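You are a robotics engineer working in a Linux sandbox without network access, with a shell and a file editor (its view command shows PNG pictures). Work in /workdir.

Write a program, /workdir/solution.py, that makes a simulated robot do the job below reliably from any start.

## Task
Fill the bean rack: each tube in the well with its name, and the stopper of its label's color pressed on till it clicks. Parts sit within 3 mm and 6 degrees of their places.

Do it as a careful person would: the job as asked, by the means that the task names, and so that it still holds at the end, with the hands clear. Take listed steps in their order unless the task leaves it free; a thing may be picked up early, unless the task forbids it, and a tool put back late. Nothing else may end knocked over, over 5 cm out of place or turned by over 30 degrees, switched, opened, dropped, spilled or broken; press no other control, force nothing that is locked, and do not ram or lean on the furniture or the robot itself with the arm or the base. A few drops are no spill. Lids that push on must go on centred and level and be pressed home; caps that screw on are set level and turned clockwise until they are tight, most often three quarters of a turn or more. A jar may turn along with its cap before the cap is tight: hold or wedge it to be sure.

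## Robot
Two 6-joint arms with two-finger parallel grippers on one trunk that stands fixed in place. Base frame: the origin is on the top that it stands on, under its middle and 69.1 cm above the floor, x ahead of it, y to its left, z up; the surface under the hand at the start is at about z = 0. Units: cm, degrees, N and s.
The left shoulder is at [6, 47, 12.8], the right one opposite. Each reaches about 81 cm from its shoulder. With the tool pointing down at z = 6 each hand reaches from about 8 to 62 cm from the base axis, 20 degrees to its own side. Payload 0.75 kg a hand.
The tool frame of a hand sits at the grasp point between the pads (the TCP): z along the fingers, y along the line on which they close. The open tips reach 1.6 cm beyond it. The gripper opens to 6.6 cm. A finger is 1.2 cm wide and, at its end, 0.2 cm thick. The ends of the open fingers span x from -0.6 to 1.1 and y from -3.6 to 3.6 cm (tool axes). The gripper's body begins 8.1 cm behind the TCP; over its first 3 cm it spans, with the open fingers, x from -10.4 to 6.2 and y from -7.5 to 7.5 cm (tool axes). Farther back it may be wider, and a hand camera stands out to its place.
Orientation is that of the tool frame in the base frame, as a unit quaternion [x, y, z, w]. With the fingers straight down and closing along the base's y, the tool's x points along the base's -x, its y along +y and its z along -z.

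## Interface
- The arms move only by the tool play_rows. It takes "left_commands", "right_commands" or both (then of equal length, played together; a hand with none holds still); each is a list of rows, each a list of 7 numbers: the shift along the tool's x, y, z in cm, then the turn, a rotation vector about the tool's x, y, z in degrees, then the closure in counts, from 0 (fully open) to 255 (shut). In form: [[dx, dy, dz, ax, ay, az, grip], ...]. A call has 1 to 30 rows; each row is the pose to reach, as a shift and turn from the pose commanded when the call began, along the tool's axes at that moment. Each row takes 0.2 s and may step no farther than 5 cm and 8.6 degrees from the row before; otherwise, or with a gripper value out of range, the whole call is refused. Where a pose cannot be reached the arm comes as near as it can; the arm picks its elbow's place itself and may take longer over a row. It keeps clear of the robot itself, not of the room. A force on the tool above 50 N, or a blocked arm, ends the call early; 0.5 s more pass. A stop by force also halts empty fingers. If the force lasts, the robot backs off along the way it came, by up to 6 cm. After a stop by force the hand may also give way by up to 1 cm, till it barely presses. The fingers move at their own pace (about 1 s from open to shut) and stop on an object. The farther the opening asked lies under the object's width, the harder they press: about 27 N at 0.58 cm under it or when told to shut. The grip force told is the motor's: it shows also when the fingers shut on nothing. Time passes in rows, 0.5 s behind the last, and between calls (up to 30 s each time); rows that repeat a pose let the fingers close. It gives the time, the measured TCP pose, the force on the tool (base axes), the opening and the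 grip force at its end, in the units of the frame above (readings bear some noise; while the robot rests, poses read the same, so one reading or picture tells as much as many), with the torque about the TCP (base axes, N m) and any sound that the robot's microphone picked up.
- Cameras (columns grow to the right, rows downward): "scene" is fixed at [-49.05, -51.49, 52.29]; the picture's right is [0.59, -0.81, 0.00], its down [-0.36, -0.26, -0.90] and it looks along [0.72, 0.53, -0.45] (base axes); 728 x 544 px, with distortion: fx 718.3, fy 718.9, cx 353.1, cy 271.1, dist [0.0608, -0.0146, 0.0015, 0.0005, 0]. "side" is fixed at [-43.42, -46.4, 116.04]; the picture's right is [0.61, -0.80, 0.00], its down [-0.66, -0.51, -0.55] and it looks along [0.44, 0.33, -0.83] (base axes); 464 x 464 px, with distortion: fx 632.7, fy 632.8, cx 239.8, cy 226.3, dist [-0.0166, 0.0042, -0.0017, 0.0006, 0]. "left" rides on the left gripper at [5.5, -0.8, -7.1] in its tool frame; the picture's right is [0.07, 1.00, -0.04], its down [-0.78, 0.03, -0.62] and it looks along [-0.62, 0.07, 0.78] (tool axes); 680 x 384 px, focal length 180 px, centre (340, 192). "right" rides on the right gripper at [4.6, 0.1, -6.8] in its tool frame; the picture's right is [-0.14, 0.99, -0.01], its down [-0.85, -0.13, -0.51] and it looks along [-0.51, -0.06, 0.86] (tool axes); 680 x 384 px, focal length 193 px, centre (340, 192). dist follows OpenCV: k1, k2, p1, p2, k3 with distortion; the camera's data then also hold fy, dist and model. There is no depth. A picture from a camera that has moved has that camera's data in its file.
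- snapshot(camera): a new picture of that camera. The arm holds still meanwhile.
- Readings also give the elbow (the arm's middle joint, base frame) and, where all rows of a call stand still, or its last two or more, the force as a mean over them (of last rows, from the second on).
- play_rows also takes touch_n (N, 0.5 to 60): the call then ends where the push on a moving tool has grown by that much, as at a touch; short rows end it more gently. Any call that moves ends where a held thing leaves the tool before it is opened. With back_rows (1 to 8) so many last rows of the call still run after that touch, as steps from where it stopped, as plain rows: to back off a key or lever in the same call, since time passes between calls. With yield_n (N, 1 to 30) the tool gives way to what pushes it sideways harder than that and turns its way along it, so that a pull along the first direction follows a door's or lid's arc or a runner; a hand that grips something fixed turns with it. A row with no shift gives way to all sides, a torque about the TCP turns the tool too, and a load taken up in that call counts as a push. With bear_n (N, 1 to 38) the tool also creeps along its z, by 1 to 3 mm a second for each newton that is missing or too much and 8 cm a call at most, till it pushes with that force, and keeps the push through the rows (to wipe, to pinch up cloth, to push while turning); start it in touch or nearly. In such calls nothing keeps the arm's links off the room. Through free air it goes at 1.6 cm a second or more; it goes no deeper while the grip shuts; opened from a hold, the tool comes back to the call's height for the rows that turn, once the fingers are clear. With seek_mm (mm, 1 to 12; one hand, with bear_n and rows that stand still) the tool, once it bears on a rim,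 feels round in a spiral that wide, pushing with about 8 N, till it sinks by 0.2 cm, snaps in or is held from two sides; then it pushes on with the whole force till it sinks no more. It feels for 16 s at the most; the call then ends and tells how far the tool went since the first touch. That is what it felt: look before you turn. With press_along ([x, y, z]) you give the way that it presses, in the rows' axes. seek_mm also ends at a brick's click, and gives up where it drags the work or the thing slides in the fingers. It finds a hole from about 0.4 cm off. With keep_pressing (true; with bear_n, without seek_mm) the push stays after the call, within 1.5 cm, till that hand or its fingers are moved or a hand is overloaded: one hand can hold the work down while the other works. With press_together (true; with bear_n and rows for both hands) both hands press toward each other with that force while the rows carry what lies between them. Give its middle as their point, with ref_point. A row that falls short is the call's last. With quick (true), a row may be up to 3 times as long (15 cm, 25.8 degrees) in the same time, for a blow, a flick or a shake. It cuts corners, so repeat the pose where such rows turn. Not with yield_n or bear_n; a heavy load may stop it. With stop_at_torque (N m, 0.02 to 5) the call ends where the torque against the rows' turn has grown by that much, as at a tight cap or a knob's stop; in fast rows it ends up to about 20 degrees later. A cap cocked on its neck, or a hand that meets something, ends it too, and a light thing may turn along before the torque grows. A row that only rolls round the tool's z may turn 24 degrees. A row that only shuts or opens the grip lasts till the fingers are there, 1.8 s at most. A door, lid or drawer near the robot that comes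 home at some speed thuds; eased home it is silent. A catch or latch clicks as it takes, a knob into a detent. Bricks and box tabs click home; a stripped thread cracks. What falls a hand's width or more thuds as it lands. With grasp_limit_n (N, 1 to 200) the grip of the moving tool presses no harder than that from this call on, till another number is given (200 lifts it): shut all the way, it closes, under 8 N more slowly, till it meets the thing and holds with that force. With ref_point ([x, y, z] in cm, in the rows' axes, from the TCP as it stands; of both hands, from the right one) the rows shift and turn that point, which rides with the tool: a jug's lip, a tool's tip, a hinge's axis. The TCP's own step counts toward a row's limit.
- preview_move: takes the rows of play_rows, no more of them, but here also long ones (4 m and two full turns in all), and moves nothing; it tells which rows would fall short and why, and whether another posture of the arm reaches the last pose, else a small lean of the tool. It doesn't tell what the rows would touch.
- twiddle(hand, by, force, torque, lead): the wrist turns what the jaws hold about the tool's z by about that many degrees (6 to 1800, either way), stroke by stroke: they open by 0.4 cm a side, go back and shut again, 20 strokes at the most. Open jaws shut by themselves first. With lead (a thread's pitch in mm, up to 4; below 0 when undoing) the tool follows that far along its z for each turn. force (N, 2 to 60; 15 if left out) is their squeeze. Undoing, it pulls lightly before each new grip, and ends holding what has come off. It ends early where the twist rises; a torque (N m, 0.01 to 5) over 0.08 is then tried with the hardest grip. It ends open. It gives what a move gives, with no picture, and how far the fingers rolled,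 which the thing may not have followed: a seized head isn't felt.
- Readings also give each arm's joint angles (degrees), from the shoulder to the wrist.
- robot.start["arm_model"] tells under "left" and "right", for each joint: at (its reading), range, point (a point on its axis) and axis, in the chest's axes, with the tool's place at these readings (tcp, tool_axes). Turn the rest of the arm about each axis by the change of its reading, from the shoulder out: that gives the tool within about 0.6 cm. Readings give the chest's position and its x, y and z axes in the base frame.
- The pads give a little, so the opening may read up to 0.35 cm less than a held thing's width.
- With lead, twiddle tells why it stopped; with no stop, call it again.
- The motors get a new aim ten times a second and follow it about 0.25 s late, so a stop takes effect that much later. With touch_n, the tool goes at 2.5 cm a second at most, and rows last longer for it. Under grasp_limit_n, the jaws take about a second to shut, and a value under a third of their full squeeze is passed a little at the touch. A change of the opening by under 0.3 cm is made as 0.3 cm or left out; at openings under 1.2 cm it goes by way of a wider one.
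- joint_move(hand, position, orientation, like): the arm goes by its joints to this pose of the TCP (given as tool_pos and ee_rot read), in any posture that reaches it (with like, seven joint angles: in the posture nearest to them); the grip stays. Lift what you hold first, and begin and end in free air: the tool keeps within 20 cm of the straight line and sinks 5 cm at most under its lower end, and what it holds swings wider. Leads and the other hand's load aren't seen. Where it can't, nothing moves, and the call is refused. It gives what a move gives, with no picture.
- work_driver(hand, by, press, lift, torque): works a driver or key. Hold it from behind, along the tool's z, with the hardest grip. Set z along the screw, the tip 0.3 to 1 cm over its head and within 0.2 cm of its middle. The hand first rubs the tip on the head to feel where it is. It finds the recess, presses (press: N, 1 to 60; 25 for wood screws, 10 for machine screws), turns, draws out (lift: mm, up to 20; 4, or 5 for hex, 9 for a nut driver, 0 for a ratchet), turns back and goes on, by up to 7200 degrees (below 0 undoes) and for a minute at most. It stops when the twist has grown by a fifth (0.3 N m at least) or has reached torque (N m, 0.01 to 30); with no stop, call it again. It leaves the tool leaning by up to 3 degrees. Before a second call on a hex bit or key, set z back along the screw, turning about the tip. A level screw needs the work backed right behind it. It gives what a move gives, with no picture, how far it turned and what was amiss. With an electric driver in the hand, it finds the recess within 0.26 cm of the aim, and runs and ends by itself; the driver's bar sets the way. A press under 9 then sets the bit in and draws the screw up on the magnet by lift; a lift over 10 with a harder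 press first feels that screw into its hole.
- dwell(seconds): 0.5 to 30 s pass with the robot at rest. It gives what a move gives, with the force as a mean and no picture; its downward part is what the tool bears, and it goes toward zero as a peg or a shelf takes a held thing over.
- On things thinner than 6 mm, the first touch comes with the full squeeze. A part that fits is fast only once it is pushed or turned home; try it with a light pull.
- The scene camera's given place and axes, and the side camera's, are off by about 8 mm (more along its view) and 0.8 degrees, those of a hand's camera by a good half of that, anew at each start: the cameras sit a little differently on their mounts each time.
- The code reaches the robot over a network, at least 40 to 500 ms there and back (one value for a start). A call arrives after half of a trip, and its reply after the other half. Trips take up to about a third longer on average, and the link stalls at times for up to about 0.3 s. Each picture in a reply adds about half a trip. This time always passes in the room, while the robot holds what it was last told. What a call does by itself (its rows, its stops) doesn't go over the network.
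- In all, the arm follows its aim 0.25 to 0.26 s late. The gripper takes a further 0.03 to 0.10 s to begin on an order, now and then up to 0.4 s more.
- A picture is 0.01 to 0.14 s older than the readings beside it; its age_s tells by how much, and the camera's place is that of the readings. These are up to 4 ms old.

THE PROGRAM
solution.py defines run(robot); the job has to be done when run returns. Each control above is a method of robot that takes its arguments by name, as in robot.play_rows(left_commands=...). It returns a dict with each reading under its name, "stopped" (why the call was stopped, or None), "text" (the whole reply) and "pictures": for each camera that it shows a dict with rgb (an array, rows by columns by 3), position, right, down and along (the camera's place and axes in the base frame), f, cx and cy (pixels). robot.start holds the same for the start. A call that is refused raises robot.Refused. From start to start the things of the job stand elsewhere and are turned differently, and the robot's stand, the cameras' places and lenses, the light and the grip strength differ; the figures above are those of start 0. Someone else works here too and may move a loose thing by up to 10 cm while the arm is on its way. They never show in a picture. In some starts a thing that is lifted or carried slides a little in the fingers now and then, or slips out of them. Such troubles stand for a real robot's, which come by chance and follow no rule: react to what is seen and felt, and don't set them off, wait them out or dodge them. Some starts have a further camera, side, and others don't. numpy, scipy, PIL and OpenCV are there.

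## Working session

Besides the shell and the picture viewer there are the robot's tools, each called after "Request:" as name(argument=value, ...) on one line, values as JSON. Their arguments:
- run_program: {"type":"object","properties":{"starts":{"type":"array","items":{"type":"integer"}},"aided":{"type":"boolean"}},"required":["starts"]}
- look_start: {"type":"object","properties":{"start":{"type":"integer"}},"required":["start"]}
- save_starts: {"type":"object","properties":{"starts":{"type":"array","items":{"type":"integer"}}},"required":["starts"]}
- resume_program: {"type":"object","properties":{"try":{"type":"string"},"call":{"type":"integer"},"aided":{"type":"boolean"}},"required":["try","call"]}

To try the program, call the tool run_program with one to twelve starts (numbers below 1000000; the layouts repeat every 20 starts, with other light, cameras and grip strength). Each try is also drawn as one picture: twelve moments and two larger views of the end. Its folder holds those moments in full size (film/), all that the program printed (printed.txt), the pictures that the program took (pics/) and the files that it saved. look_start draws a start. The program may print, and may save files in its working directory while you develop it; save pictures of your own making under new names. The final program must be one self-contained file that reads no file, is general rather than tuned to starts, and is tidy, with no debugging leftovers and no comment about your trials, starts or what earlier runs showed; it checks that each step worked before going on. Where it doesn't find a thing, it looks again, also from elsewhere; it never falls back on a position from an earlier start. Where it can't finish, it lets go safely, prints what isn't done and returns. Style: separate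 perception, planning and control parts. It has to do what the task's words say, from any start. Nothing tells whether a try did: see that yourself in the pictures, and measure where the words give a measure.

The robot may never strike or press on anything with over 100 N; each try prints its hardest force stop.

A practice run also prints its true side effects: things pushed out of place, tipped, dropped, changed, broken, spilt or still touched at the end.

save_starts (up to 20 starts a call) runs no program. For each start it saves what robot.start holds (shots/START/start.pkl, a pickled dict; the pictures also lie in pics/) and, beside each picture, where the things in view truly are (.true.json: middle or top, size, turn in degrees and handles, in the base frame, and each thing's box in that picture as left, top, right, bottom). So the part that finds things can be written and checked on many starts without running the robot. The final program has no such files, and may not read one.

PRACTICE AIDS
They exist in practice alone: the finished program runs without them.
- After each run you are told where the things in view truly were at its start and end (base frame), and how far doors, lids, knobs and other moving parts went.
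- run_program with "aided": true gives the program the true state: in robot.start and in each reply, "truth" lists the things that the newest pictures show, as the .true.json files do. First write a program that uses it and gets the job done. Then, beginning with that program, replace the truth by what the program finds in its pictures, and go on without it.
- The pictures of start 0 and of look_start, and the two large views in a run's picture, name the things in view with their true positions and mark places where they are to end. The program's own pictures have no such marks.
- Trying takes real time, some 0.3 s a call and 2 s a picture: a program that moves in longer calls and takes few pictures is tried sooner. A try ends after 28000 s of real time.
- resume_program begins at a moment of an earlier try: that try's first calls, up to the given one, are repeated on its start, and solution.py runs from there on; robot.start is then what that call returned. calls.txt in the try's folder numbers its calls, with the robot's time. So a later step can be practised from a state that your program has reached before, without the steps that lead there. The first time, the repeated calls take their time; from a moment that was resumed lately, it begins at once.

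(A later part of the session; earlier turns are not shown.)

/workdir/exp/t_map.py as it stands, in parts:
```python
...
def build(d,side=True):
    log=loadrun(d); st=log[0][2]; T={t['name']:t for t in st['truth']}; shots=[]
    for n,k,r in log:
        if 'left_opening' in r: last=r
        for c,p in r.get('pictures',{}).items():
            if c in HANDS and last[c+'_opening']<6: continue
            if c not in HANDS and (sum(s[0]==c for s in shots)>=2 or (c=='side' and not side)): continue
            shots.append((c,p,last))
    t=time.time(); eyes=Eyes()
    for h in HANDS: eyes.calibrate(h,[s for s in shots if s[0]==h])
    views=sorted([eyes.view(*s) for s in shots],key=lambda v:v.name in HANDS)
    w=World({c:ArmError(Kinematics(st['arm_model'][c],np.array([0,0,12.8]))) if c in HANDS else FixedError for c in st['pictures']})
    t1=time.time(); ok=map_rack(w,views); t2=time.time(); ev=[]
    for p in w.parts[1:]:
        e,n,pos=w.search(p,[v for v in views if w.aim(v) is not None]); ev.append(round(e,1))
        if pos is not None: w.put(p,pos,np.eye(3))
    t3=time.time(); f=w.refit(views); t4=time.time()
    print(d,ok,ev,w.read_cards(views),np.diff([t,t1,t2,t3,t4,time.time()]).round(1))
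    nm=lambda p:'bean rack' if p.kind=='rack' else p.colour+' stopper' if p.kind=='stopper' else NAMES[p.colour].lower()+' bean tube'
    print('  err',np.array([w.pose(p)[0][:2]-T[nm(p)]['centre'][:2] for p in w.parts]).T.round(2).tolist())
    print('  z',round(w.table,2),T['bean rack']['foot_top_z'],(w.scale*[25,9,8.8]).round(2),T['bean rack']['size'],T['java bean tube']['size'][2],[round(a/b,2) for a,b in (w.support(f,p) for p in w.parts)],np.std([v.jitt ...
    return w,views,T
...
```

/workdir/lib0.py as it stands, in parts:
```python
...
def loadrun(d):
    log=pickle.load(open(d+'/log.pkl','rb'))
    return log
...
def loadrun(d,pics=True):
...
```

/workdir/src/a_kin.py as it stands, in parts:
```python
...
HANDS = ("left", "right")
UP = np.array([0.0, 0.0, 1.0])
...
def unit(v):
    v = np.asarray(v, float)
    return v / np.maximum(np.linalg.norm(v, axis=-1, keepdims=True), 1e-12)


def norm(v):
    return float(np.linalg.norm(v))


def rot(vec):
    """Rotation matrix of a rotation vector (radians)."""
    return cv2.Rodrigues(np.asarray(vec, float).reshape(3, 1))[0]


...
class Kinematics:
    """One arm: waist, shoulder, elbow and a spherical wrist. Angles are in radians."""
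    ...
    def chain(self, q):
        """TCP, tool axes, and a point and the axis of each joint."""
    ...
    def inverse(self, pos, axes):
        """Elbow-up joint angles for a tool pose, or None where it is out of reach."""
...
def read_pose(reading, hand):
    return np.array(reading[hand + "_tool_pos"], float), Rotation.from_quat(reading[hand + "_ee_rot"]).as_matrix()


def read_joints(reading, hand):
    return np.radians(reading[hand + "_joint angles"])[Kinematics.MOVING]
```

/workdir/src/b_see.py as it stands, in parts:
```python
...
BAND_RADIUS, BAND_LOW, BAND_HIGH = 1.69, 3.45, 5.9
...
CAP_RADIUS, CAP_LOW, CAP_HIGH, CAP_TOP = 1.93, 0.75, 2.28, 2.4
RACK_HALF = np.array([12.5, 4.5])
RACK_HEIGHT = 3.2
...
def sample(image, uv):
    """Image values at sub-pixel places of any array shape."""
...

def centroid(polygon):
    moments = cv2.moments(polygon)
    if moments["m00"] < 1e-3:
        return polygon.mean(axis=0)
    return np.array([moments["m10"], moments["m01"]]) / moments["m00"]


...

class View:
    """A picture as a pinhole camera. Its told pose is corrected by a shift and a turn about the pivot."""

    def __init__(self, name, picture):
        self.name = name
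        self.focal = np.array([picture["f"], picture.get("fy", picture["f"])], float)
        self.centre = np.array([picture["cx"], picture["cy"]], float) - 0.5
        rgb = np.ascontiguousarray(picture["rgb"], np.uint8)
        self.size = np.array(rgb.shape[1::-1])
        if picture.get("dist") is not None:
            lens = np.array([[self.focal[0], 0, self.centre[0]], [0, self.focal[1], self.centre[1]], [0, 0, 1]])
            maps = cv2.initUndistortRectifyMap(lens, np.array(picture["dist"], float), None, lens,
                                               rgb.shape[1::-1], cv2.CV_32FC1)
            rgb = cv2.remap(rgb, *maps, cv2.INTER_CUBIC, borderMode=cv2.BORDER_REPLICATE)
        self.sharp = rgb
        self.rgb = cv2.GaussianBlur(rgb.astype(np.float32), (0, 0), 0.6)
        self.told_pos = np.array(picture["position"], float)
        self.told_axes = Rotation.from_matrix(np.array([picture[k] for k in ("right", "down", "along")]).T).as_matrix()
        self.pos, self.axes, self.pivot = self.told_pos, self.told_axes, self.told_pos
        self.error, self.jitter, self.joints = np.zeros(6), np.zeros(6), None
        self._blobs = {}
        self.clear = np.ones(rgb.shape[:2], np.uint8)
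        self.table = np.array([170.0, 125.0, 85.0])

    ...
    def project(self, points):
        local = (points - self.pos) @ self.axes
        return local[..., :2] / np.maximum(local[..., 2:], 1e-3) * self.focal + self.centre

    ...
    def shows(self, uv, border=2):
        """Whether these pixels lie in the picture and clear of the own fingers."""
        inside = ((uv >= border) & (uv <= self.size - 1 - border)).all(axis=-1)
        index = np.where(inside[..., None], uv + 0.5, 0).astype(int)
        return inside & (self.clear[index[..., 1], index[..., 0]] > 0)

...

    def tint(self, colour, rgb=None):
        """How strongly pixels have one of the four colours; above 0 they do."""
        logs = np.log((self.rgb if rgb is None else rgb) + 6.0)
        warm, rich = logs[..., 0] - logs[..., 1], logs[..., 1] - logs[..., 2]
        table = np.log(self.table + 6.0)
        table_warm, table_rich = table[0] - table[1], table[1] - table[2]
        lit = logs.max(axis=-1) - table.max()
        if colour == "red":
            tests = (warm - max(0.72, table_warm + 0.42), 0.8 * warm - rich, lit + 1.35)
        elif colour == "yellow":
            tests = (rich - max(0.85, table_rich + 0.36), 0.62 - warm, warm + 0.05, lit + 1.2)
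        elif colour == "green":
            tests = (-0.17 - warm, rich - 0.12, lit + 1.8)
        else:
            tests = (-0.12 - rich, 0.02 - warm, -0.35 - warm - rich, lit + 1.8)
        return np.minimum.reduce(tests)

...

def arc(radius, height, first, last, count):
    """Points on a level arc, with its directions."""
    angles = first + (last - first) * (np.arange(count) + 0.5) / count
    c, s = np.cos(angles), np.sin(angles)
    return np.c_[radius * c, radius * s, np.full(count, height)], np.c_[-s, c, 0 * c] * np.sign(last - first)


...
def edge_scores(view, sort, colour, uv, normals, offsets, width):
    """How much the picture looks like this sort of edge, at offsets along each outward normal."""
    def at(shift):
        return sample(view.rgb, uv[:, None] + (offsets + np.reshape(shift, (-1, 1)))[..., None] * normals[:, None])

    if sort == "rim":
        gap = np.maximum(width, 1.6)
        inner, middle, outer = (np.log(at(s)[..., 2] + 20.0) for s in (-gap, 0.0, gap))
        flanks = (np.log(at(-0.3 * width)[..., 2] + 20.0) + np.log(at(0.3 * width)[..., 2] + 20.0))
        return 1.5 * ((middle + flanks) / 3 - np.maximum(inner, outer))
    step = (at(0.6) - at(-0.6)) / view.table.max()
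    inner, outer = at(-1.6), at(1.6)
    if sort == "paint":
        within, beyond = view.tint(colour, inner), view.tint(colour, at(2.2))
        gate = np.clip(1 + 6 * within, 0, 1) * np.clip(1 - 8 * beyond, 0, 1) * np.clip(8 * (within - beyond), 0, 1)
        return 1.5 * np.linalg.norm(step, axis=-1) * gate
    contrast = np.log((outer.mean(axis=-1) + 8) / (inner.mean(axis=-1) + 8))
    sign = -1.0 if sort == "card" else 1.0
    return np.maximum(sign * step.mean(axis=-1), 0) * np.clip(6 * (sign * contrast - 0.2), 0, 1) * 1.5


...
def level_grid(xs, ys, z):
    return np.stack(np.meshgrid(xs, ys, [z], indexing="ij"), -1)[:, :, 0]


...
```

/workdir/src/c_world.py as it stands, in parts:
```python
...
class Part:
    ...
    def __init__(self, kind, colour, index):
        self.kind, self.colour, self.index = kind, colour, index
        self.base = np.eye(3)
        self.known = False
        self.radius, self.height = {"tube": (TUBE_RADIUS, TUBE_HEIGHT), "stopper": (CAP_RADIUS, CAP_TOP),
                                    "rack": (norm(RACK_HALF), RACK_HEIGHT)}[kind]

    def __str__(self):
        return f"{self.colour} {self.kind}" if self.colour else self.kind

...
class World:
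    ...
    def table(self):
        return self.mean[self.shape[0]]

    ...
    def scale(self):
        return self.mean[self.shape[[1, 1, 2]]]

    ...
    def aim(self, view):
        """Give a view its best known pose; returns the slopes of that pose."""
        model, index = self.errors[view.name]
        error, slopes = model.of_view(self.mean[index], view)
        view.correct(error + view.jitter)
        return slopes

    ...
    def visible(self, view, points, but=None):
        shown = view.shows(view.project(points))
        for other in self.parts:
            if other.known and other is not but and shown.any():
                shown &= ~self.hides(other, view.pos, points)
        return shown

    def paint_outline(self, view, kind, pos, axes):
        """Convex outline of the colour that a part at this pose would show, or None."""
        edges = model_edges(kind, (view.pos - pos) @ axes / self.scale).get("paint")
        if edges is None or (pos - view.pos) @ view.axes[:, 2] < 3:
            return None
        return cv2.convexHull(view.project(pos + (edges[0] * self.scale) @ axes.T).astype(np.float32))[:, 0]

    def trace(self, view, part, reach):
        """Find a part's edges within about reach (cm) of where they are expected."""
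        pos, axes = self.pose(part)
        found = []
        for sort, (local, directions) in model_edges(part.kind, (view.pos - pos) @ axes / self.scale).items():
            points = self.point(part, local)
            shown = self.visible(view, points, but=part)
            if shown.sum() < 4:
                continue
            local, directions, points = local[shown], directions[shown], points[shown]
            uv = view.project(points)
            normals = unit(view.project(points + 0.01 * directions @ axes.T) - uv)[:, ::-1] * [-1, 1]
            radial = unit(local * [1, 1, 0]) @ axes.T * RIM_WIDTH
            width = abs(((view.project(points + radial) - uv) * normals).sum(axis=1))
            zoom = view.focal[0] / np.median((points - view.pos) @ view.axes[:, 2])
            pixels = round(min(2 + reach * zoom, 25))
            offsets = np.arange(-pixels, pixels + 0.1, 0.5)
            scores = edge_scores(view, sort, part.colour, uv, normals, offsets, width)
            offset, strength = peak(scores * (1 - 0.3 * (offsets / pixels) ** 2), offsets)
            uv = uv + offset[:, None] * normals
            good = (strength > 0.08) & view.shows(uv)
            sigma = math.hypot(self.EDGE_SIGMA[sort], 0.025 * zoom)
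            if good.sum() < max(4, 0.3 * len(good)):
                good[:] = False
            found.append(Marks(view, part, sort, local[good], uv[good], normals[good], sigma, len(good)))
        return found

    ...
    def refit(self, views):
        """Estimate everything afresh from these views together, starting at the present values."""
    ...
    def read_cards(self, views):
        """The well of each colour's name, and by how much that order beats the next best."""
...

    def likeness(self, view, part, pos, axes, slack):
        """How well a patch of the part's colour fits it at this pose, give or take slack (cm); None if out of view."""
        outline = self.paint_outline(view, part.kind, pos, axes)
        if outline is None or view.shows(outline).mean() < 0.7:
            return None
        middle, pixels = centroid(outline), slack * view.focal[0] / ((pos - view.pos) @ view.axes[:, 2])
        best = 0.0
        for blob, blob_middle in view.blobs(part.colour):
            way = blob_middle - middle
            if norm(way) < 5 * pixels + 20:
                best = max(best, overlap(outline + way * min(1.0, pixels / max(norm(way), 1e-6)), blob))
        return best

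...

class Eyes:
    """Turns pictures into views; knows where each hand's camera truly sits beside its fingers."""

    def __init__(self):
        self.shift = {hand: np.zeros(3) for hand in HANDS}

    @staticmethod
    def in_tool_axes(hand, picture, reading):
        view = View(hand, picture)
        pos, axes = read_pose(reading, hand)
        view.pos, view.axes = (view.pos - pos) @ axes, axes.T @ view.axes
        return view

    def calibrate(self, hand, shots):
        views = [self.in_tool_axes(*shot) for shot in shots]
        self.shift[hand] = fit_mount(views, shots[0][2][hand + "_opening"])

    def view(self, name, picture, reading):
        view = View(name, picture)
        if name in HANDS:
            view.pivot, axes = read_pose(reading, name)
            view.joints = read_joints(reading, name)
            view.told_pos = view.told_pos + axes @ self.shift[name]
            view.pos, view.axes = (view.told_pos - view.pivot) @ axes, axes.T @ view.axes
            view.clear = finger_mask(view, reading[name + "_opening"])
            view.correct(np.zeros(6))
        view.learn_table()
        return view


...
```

View /workdir/tmp/g.png

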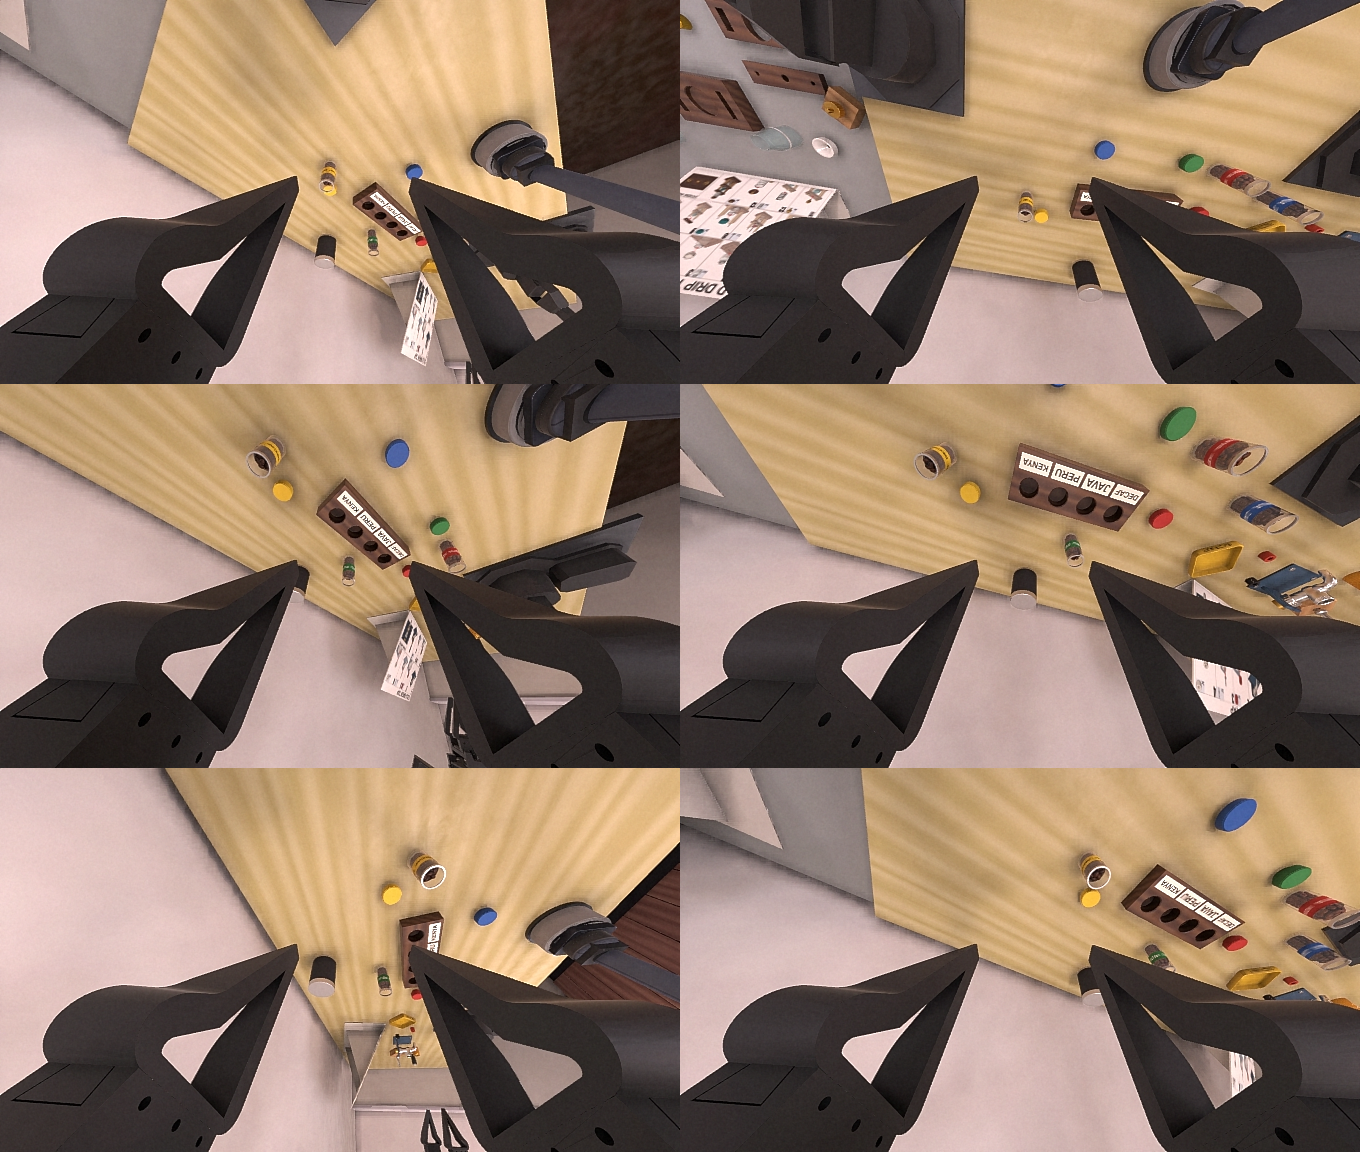

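```bash
cd /workdir && export OPENBLAS_NUM_THREADS=1 && python - <<'E'
import re
s=open('src/b_see.py').read()
a=s.index('    def tint(self'); b=s.index('def arc(')
s=s[:a]+'''    def tint(self, colour, rgb):
        """How strongly pixels have one of the four colours: 0 not at all, about 1 on a label."""
        def strength(values):
            logs = np.log(values + 6.0)
            warm, rich = logs[..., 0] - logs[..., 1], logs[..., 1] - logs[..., 2]
            if colour == "red":
                return (warm - 0.5 * abs(rich - 0.25) - 0.4) / 0.4
            if colour == "yellow":
                return (np.minimum(rich, 1.5) - abs(warm - 0.25) - 0.4) / 0.45
            if colour == "green":
                return (np.minimum(np.minimum(rich, 0.5 * rich), 0.3) - warm - 0.1) / 0.35
            return (0.1 - 0.5 * np.maximum(warm, -0.5) - rich) / 0.35

        return np.maximum(strength(rgb) - max(0.0, strength(self.table) + 0.1), 0)


def probes(kind, middles, axis, eye):
    """Points that should show a part's colour, groups of points that should not, and points that should be dark.

    The middles are those of the coloured drum; the last result is its least breadth as seen.
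    """
    sight = unit(eye - middles)
    side = unit(np.cross(axis, sight))
    front = np.cross(side, axis)
    end_on, side_on = (sight * axis).sum(axis=-1, keepdims=True), (sight * front).sum(axis=-1, keepdims=True)
    if kind == "stopper":
        breadth = CAP_RADIUS * abs(end_on) + (CAP_TOP - CAP_LOW) / 2 * side_on
        frame = np.stack([CAP_RADIUS * side, breadth * np.cross(sight, side), sight], axis=1)
        inside = arc(0.6, 0, 0, 2 * math.pi, 6)[0]
        outside = arc(1.45, 0, 0, 2 * math.pi, 8)[0].reshape(2, 2, 2, 3).transpose(1, 0, 2, 3).reshape(2, 4, 3)
        dark = np.zeros((0, 3))
    else:
        breadth = (BAND_HIGH - BAND_LOW) / 2 * side_on
        frame = np.stack([front, side, np.broadcast_to(axis, side.shape)], axis=1)
        inside = np.vstack([arc(BAND_RADIUS, height, -1.2, 1.2, 3)[0] for height in (-0.75, 0, 0.75)])
        outside = np.array([arc(BAND_RADIUS, height, -1, 1, 2)[0] for height in (-2.3, 2.1)] + [[[0, -2.6, 0], [0, 2.6, 0]]])
        dark = np.vstack([arc(BAND_RADIUS, height, -1, 1, 2)[0] for height in (-2.3, -3.3)])
    return [middles[:, None] + points.reshape(-1, 3) @ frame for points in (inside, outside, dark)], len(outside), 2 * breadth[:, 0]


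'''+s[b:]
s=s.replace("        self._blobs = {}\n","")
a=s.index('def centroid('); b=s.index('class View')
s=s[:a]+s[b:]
s=s.replace("gate = np.clip(1 + 6 * within, 0, 1) * np.clip(1 - 8 * beyond, 0, 1) * np.clip(8 * (within - beyond), 0, 1)",
 "gate = np.clip(3 * (within - 1.8 * beyond - 0.15), 0, 1)")
open('src/b_see.py','w').write(s)
s=open('src/c_world.py').read()
a=s.index('    def likeness('); b=s.index('class Eyes')
s=s[:a]+'''    def likeness(self, view, part, middles, axis):
        """How much the view looks like the part at each of these places (0 to 1), and how much it can tell."""
        groups, count, breadth = probes(part.kind, middles, axis, view.pos)
        uv = [view.project(middles[:, None] + (points - middles[:, None]) * self.scale) for points in groups]
        inside, outside, dark = (sample(view.rgb, places) for places in uv)
        within = np.minimum(view.tint(part.colour, inside) / part.vivid, 1).mean(axis=1)
        beyond = np.minimum(view.tint(part.colour, outside) / part.vivid, 1).reshape(len(middles), count, -1)
        score = np.maximum(within - 1.3 * beyond.mean(axis=2).max(axis=1), 0)
        if dark.size:
            score *= np.interp(dark.mean(axis=(1, 2)) / view.table.mean(), [0.1, 0.25, 0.65, 0.85], [0.2, 1, 1, 0.2])
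        pixels = breadth * view.focal[0] / np.maximum((middles - view.pos) @ view.axes[:, 2], 1)
        return score, np.clip((pixels - 2) / 8, 0, 1) * (view.shows(uv[0]).mean(axis=1) > 0.8)

    def evidence(self, views, part, middles, axis):
        """For each place: the summed likeness over the views that would show the part, and its greatest value."""
        total, most = np.zeros(len(middles)), np.zeros(len(middles))
        for view in views:
            score, weight = self.likeness(view, part, middles, axis)
            weight *= self.visible(view, middles, but=part)
            total, most = total + weight * score, most + weight
        return total, most

    def coloured_places(self, views, part, middles, count):
        """Those of these places near which most views show the part's colour."""
        votes = np.zeros(len(middles))
        for view in views:
            tint = np.minimum(view.tint(part.colour, view.rgb) / part.vivid, 1).astype(np.float32)
            near = cv2.GaussianBlur(tint, (0, 0), 4) - 0.7 * cv2.blur(tint, (61, 61))
            uv = view.project(middles + (part.kind == "tube") * unit((view.pos - middles) * [1, 1, 0]))
            votes += np.maximum(sample(near, uv), 0) * view.shows(uv)
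        return middles[np.argsort(-votes)[:count]]

    def search(self, part, views):
        """The place on the table at which the views show the part best: (evidence, its greatest value, place)."""
        grid = level_grid(np.arange(-8, 72, 0.5), np.arange(-52, 52, 0.5), self.table + part.middle * self.scale[2])
        middles = self.coloured_places(views, part, grid.reshape(-1, 3), 1200)
        total, most = self.evidence(views, part, middles, UP)
        best = np.argmax(total - 0.15 * most)
        return total[best], most[best], middles[best] - part.middle * self.scale[2] * UP


'''+s[b:]
a=s.index('    def paint_outline('); b=s.index('    def trace(')
s=s[:a]+s[b:]
s=s.replace('''"rack": (norm(RACK_HALF), RACK_HEIGHT)}[kind]
''','''"rack": (norm(RACK_HALF), RACK_HEIGHT)}[kind]
        self.middle = (BAND_LOW + BAND_HIGH) / 2 if kind == "tube" else (CAP_LOW + CAP_TOP) / 2
        self.vivid = 0.8 if kind == "tube" else 1.5
''')
open('src/c_world.py','w').write(s)
s=open('exp/t_map.py').read()
s=s.replace('''    for p in w.parts[1:]:
        e,n,pos=w.search(p,[v for v in views if w.aim(v) is not None]); ev.append(round(e,1))
''','''    for p in w.parts[:0:-1]:
        if p is w.parts[4]: w.refit(views)
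        e,n,pos=w.search(p,[v for v in views if w.aim(v) is not None]); ev.append('%.1f/%.0f'%(e,n))
''').replace(",np.std([v.jitter for v in views],0))",")").replace("w.read_cards(views),","round(w.read_cards(views)[1],2),")
open('exp/t_map.py','w').write(s)
E
python exp/t_map.py
```

```text
runs/004_start0 True ['14.9/15', '11.9/14', '19.5/21', '7.3/8', '13.7/17', '9.3/13', '13.2/14', '6.5/11'] 0.76 [0.7 1.3 2.8 1.2 0.3]
  err [[-0.11, -0.18, -0.16, -0.11, -0.06, -0.18, -0.04, -0.13, -0.08], [0.21, 0.19, 0.14, 0.13, 0.15, 0.16, 0.15, 0.11, 0.15]]
  z -0.12 [0.0, 3.3] [24.51  8.82  9.44] [24.6, 8.9, 3.4] 9.3 [0.93, 0.48, 0.71, 0.68, 0.62, 0.99, 0.87, 0.92, 0.95]
runs/004_start1 True ['18.7/20', '15.4/18', '9.2/11', '16.5/17', '8.9/12', '10.5/13', '10.4/15', '11.3/17'] 0.73 [0.6 1.5 2.9 1.2 0.3]
  err [[0.04, 0.21, 0.04, 0.2, -0.1, -0.02, 0.12, -0.09, 0.18], [-0.09, -0.18, -0.23, -0.15, -0.1, 0.02, 0.06, -0.08, -0.11]]
  z -0.31 [-0.1, 3.0] [24.13  8.69  8.66] [24.2, 8.7, 3.1] 8.5 [0.93, 0.43, 0.5, 0.7, 0.64, 0.97, 0.91, 0.94, 0.95]
runs/004_start13 True ['15.9/17', '10.7/11', '15.3/16', '14.7/15', '12.5/15', '14.1/16', '14.9/15', '2.8/5'] 0.74 [0.6 1.4 2.9 1.1 0.3]
  err [[0.02, 0.03, 0.09, 0.06, 0.05, 0.05, -0.01, 0.08, 0.02], [-0.3, -0.28, -0.27, -0.26, -0.26, -0.29, -0.29, -0.28, -0.27]]
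  z -0.63 [-0.6, 2.7] [25.86  9.31  8.98] [25.9, 9.3, 3.2] 8.9 [0.92, 0.7, 0.54, 0.71, 0.47, 0.98, 0.9, 0.96, 0.98]
runs/004_start2 True ['14.3/15', '14.2/17', '14.5/16', '14.8/15', '9.2/12', '12.2/15', '9.5/12', '7.9/13'] 0.73 [0.6 1.3 2.9 1.2 0.3]
  err [[0.3, 0.3, 0.09, 0.3, 0.34, 0.15, 0.4, 0.41, 0.31], [0.24, 0.37, 0.19, 0.44, 0.14, 0.18, 0.29, 0.29, 0.2]]
  z -0.67 [-0.6, 2.4] [25.82  9.3   8.32] [25.9, 9.3, 3.0] 8.2 [0.92, 0.59, 0.7, 0.63, 0.75, 0.98, 0.88, 0.99, 0.96]
runs/004_start25 True ['16.7/19', '8.9/13', '20.0/21', '16.3/17', '10.4/13', '8.2/15', '10.6/14', '13.3/17'] 0.7 [0.6 1.4 2.9 1.3 0.3]
  err [[0.32, 0.31, 0.41, 0.31, 0.29, 0.36, 0.28, 0.33, 0.34], [0.04, -0.06, -0.03, -0.03, -0.09, -0.04, 0.01, 0.0, -0.03]]
  z -1.11 [-0.9, 2.6] [24.66  8.88  9.6 ] [24.8, 8.9, 3.5] 9.5 [0.83, 0.51, 0.76, 0.57, 0.39, 0.98, 0.92, 0.96, 0.99]
runs/004_start4 True ['14.5/15', '18.7/21', '17.9/20', '15.3/16', '11.1/16', '10.4/14', '11.9/14', '7.5/10'] 0.72 [0.6 1.2 2.9 1.4 0.3]
  err [[0.25, 0.3, 0.23, 0.25, 0.31, 0.27, 0.21, 0.3, 0.31], [-0.12, -0.12, -0.14, -0.11, -0.18, -0.16, -0.09, -0.16, -0.14]]
  z -0.96 [-0.8, 2.4] [23.88  8.6   9.01] [24.0, 8.6, 3.3] 9.0 [0.85, 0.68, 0.76, 0.7, 0.61, 0.98, 0.91, 0.97, 0.97]
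runs/004_start6 True ['15.0/15', '16.5/19', '13.7/14', '18.9/20', '14.2/18', '2.6/3', '13.3/13', '15.0/17'] 0.71 [0.7 1.5 2.9 1.2 0.3]
  err [[0.53, 0.57, 0.52, 0.45, 0.51, 0.48, 0.5, 0.49, 0.5], [-0.0, -0.04, 0.02, 0.09, 0.02, 0.01, 0.01, -0.0, -0.03]]
  z -0.76 [-0.8, 2.6] [23.35  8.41  9.42] [23.4, 8.4, 3.4] 9.3 [0.95, 0.69, 0.64, 0.61, 0.44, 0.94, 0.94, 0.98, 0.97]
runs/004_start9 True ['13.6/14', '16.3/21', '12.2/13', '20.8/22', '7.2/12', '11.3/16', '10.7/12', '6.6/11'] 0.7 [0.7 1.4 2.9 1.3 0.3]
  err [[0.17, 0.16, 0.24, 0.17, 0.15, 0.23, 0.22, 0.22, 0.22], [0.28, 0.19, 0.23, 0.26, 0.23, 0.23, 0.28, 0.26, 0.25]]
  z -0.8 [-0.8, 2.4] [24.64  8.87  8.91] [24.8, 8.9, 3.2] 8.9 [0.9, 0.57, 0.58, 0.61, 0.4, 0.98, 0.89, 0.97, 0.97]
```

```bash
cd /workdir && export OPENBLAS_NUM_THREADS=1 && cat exp/servo.py && python exp/servo.py | cut -c1-220 | head -24; python -c "
from lib0 import *
log=loadrun('runs/004_start4',False)
r=[r for n,k,r in log if n=='play_rows'][5]
print({k:v for k,v in r.items() if k not in ('truth','text','notes') and not k.startswith('right')})"
```

```text
import sys; sys.path.insert(0,'/workdir')
from lib0 import *
from a_kin import *
for d in sorted(glob.glob('runs/004_*')):
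  log=loadrun(d,False)
  for h in HANDS:
    k=Kinematics(log[0][2]['arm_model'][h],np.array([0,0,12.8]))
    rows=[];nj=0;qp=None
    for n,kw,r in log:
        if h+'_joint angles' not in r: continue
        q=np.radians(r[h+'_joint angles'])[k.MOVING]
        c=r.get('notes',{}).get('cmd')
        if c and c[0]==h:
            if n=='joint_move' and abs(c[1][1])>30: nj=1
            if nj and h+'_mean force' in r and norm(q-qp)>0.05:
                qc=k.inverse(c[1],c[2]); J=k.jacobian(q); J[:3]/=100
                tau=J.T@np.r_[r[h+'_mean force'],r[h+'_torque']]
                tcp,R,P,A=k.chain(q)
                lev=lambda X:np.array([np.cross(X-P[i],UP)@A[i] for i in range(6)])/100
                rows.append((qc-q,q-qp,tau,lev(P[2]),lev(P[4]),lev(tcp),lev(tcp-10*R[:,0])))
        qp=q
    E,D,T,L1,L2,L3,L4=[np.array(x) for x in zip(*rows)]
    if d.endswith('t1') and h=='right':
        print(np.c_[np.degrees(E),np.degrees(D).round(0),T])
    out=[]
    for j in range(6):
        X=[np.sign(D[:,j]),]
        if j==1: X+=[L1[:,j],L2[:,j]-L1[:,j]+.3*(L3[:,j]-L2[:,j])]
        if j==2: X+=[L2[:,j]+.3*(L3[:,j]-L2[:,j])]
        if j in(3,4): X+=[L3[:,j]]
        X=np.array(X).T; m=abs(D[:,j])>0.03
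        c=np.linalg.lstsq(X[m],np.degrees(E[m,j]),rcond=None)[0]
        out.append(f"{c.round(2)}~{np.std(X[m]@c-np.degrees(E[m,j])):.2f} f{np.mean(T[m,j]*np.sign(D[m,j])):.2f}")
    print(d[-7:],h[0],' '.join(out))
_start0 l [0.25]~0.11 f-0.23 [0.46 0.69 2.04]~0.24 f0.67 [0.54 2.61]~0.50 f-2.65 [0.01 3.42]~0.14 f-0.13 [0.14 0.45]~0.38 f1.30 [0.33]~0.18 f-0.09
_start0 r [0.26]~0.11 f-0.22 [0.39 2.38 1.77]~0.15 f0.51 [0.31 2.03]~0.21 f-2.29 [0.1  1.79]~0.12 f-0.02 [-0.02  2.01]~0.12 f1.05 [0.29]~0.15 f-0.08
_start1 l [0.1]~0.38 f-0.21 [0.47 0.15 2.03]~0.45 f0.58 [0.51 2.18]~0.59 f-2.48 [ 0.33 -6.07]~0.12 f-0.07 [0.18 1.86]~0.45 f1.27 [0.18]~0.35 f-0.08
[[  -0.163   -0.887    0.484    0.095   -0.249   -0.194   35.     -16.      14.      -1.      -9.       4.      -0.021   -0.234   -2.283   -0.116   -0.984   -0.137]
 [   0.155   -0.179   -0.887    0.1     -0.135    0.255   16.      16.     -12.       1.       7.      56.      -0.209    0.553    2.766   -0.261    1.143   -0.068]
 [  -0.007   -0.235   -1.148   -0.234   -0.201   -0.142   -3.      10.      -7.      -6.     -21.     -44.       0.127    1.35     3.761    0.295    2.194    0.13 ]
 [  -0.28    -0.034   -1.492   -0.232    0.235    0.336   -1.      26.     -36.      -5.      18.      25.      -0.291    1.876    4.038    0.266    3.009   -0.118]
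 [  -0.158   -1.6     -0.195    0.363   -0.542   -0.56   -14.      -7.      17.       8.     -33.     -39.       0.462   -0.439   -3.496    0.127   -2.706    0.085]
 [  -0.267   -0.622   -0.991    0.412   -0.164   -0.686  -15.       4.      -6.       6.       2.     -10.       0.219    1.887    4.57    -0.028    3.15     0.114]
 [  -0.467   -1.06    -0.767   -0.078   -0.037   -0.669  -14.      -1.      -3.       9.      31.     -46.       0.432    2.       2.584   -0.027    1.153    0.096]
 [   0.197   -1.224    0.808    0.207    0.922   -0.575  -12.      22.     -40.      -1.      21.     -18.      -0.045    0.095    0.415   -0.082    0.249    0.094]
 [   0.348   -0.926    0.027    0.084   -0.4      0.636   17.     -50.      72.     -12.     -33.      70.      -0.252   -0.522   -3.046   -0.161   -1.75    -0.116]
 [   0.2     -0.285   -1.178    0.2      0.163    0.4     15.       5.      -6.       0.      16.      85.      -0.209    0.666    3.147   -0.217    1.585   -0.098]
 [  -0.015   -0.851   -0.169    0.2      0.021   -0.615    4.      -3.       3.       0.       0.    -175.      -0.315   -0.153   -2.654   -0.131   -1.627    0.079]
 [  -0.544   -0.787   -0.425    0.      -0.088    0.256  -28.      -6.       4.       0.       2.      90.       0.264    0.637   -0.005    0.169   -0.578   -0.111]]
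_start1 r [0.16]~0.22 f-0.22 [0.43 3.12 1.92]~0.25 f0.65 [0.38 1.53]~0.55 f-2.73 [ 0.24 -3.65]~0.18 f-0.05 [0.19 2.51]~0.28 f1.18 [0.41]~0.22 f-0.10
start13 l [0.23]~0.12 f-0.20 [0.42 2.25 2.01]~0.22 f0.49 [0.37 1.91]~0.28 f-2.62 [ 0.22 -5.3 ]~0.07 f-0.04 [0.07 2.79]~0.14 f1.11 [0.35]~0.17 f-0.10
start13 r [0.32]~0.19 f-0.15 [ 0.37 -1.34  2.05]~0.60 f0.73 [0.61 2.95]~1.22 f-2.78 [ 0.09 -1.65]~0.15 f-0.11 [0.26 2.07]~0.68 f1.36 [0.32]~0.25 f-0.11
_start2 l [0.2]~0.11 f-0.19 [0.53 3.6  1.85]~0.19 f0.70 [0.42 1.74]~0.35 f-2.73 [ 0.12 -1.15]~0.09 f-0.04 [0.02 3.74]~0.26 f1.26 [0.35]~0.18 f-0.09
_start2 r [0.23]~0.09 f-0.22 [ 0.38 -0.05  1.79]~0.45 f0.84 [0.68 2.59]~0.79 f-2.81 [ 0.21 -3.7 ]~0.15 f-0.08 [0.17 2.73]~0.41 f1.38 [0.33]~0.22 f-0.08
start25 l [0.15]~0.16 f-0.15 [0.48 4.88 1.76]~0.31 f0.74 [0.17 1.38]~1.01 f-2.77 [0.14 1.6 ]~0.09 f-0.06 [-0.11  4.21]~0.37 f1.20 [0.27]~0.25 f-0.09
start25 r [0.16]~0.20 f-0.20 [ 0.4  -0.58  1.74]~0.54 f0.66 [0.56 2.66]~1.21 f-2.48 [ 0.3  -9.12]~0.09 f-0.13 [0.16 3.85]~0.76 f1.21 [0.26]~0.28 f-0.07
_start4 l [0.28]~0.13 f-0.23 [0.35 1.5  1.33]~0.26 f0.62 [0.37 2.92]~0.26 f-2.51 [ 0.14 -1.79]~0.11 f-0.08 [0.09 0.97]~0.18 f1.27 [0.37]~0.15 f-0.11
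_start4 r [0.2]~0.21 f-0.19 [0.42 2.76 1.96]~0.21 f0.61 [0.4  2.16]~0.20 f-2.70 [ 0.16 -1.88]~0.05 f-0.10 [0.06 2.14]~0.10 f1.09 [0.26]~0.22 f-0.07
{'stopped': None, 't': 12.6, 'left_tool_pos': [30.17, 37.71, 31.57], 'left_ee_rot': [0.174, 0.985, 0.003, -0.017], 'left_ft_force': [-0.4, -0.1, -0.8], 'left_mean force': [-3.87, 1.62, -4.47], 'left_torque': [0.02, 0.09, -0.04], 'left_opening': 2.21, 'left_grip_force': 0.0, 'left_joint angles': [21.0, -15.4, 0.0, 89.5, 0.1, 108.0, 1.0], 'left_elbow': [3.9, 47.79, 43.32], "left joints allow a turn about the tool's z of": [170.0, -170.0], 'chest position': [-0.0, -0.02, 12.82], 'chest axes': [[1.0, 0.0, 0.0], [0.0, 1.0, 0.0], [0.0, 0.0, 1.0]], 'pictures': {}}
```

```bash
cd /workdir && export OPENBLAS_NUM_THREADS=1 && cat > exp/servo2.py <<'E'
import sys; sys.path.insert(0,'/workdir')
from lib0 import *
from a_kin import *
for hyp in (0,1,2):
 allrows=[]
 for d in sorted(glob.glob('runs/004_*')):
  log=loadrun(d,False)
  for h in HANDS:
    k=Kinematics(log[0][2]['arm_model'][h],np.array([0,0,12.8]))
    nj=0;qp=None;p=None;last=log[0][2]
    for n,kw,r in log:
        if h+'_joint angles' not in r: continue
        q=k.inverse(*read_pose(r,h)); mv=False
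        if n=='joint_move' and kw['hand']==h: p=np.array(kw['position']);R=Rotation.from_quat(kw['orientation']).as_matrix(); nj=abs(p[1])>30
        elif n=='play_rows' and h+'_commands' in kw and p is not None:
            row=np.array(kw[h+'_commands'][-1]); A=R if hyp==0 else read_pose(last,h)[1]
            p=p+A@row[:3]; R=rot((A if hyp<2 else R)@np.radians(row[3:6]))@R; mv=True
            if 'short' in r['text']: nj=0
        if mv and nj and q is not None and qp is not None and norm(q-qp)>0.05 and q[2]>0.6:
            qc=k.inverse(p,R); tcp,_,P,A=k.chain(q)
            lev=lambda X:np.array([np.cross(X-P[i],UP)@A[i] for i in range(6)])/100
            allrows.append((qc-q,q-qp,q-read_joints(r,h),lev(P[2]),lev(P[4]),lev(tcp),lev(tcp-10*R[:,0])))
        qp=q; last=r
 E,D,Q,L1,L2,L3,L4=[np.array(x) for x in zip(*allrows)]
 print(len(E),'ik-read',np.degrees(Q).mean(0),np.degrees(Q).std(0))
 for j in range(6):
    X=[np.sign(D[:,j]),]
    if j==1: X+=[L1[:,j],L2[:,j]-L1[:,j],L3[:,j]-L2[:,j]]
    if j==2: X+=[L2[:,j],L3[:,j]-L2[:,j]]
    if j in(3,4): X+=[L3[:,j],L4[:,j]-L3[:,j]]
    X=np.array(X).T; m=abs(D[:,j])>0.15
    c=np.linalg.lstsq(X[m],np.degrees(E[m,j]),rcond=None)[0]
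    print(hyp,j,m.sum(),c,np.std(X[m]@c-np.degrees(E[m,j])).round(3))
E
python exp/servo2.py
```

```text
177 ik-read [ 0.003 -0.01   0.011 -0.006 -0.034  0.048] [0.045 0.046 0.063 0.069 0.062 0.061]
0 0 128 [0.235] 0.215
0 1 81 [ 0.345  2.186  1.822 -0.195] 0.196
0 2 80 [0.455 1.768 1.745] 0.271
0 3 39 [ 0.118 -8.446  2.744] 0.114
0 4 109 [0.047 1.53  0.812] 0.227
0 5 161 [0.345] 0.188
177 ik-read [ 0.003 -0.01   0.011 -0.006 -0.034  0.048] [0.045 0.046 0.063 0.069 0.062 0.061]
1 0 128 [0.352] 0.537
1 1 81 [ 0.331  4.355  2.623 -2.968] 0.282
1 2 80 [ -0.353   2.643 -18.931] 0.631
1 3 39 [  -1.201 -596.867  353.315] 0.409
1 4 109 [ 0.03  12.858 -4.288] 0.806
1 5 161 [0.558] 0.406
177 ik-read [ 0.003 -0.01   0.011 -0.006 -0.034  0.048] [0.045 0.046 0.063 0.069 0.062 0.061]
2 0 128 [0.24] 0.265
2 1 81 [ 0.351  4.486  2.211 -0.502] 0.207
2 2 80 [ -0.305   3.083 -21.66 ] 0.515
2 3 39 [  0.194  21.162 -14.583] 0.126
2 4 109 [-0.358 17.216 -1.928] 0.352
2 5 161 [0.415] 0.244
```

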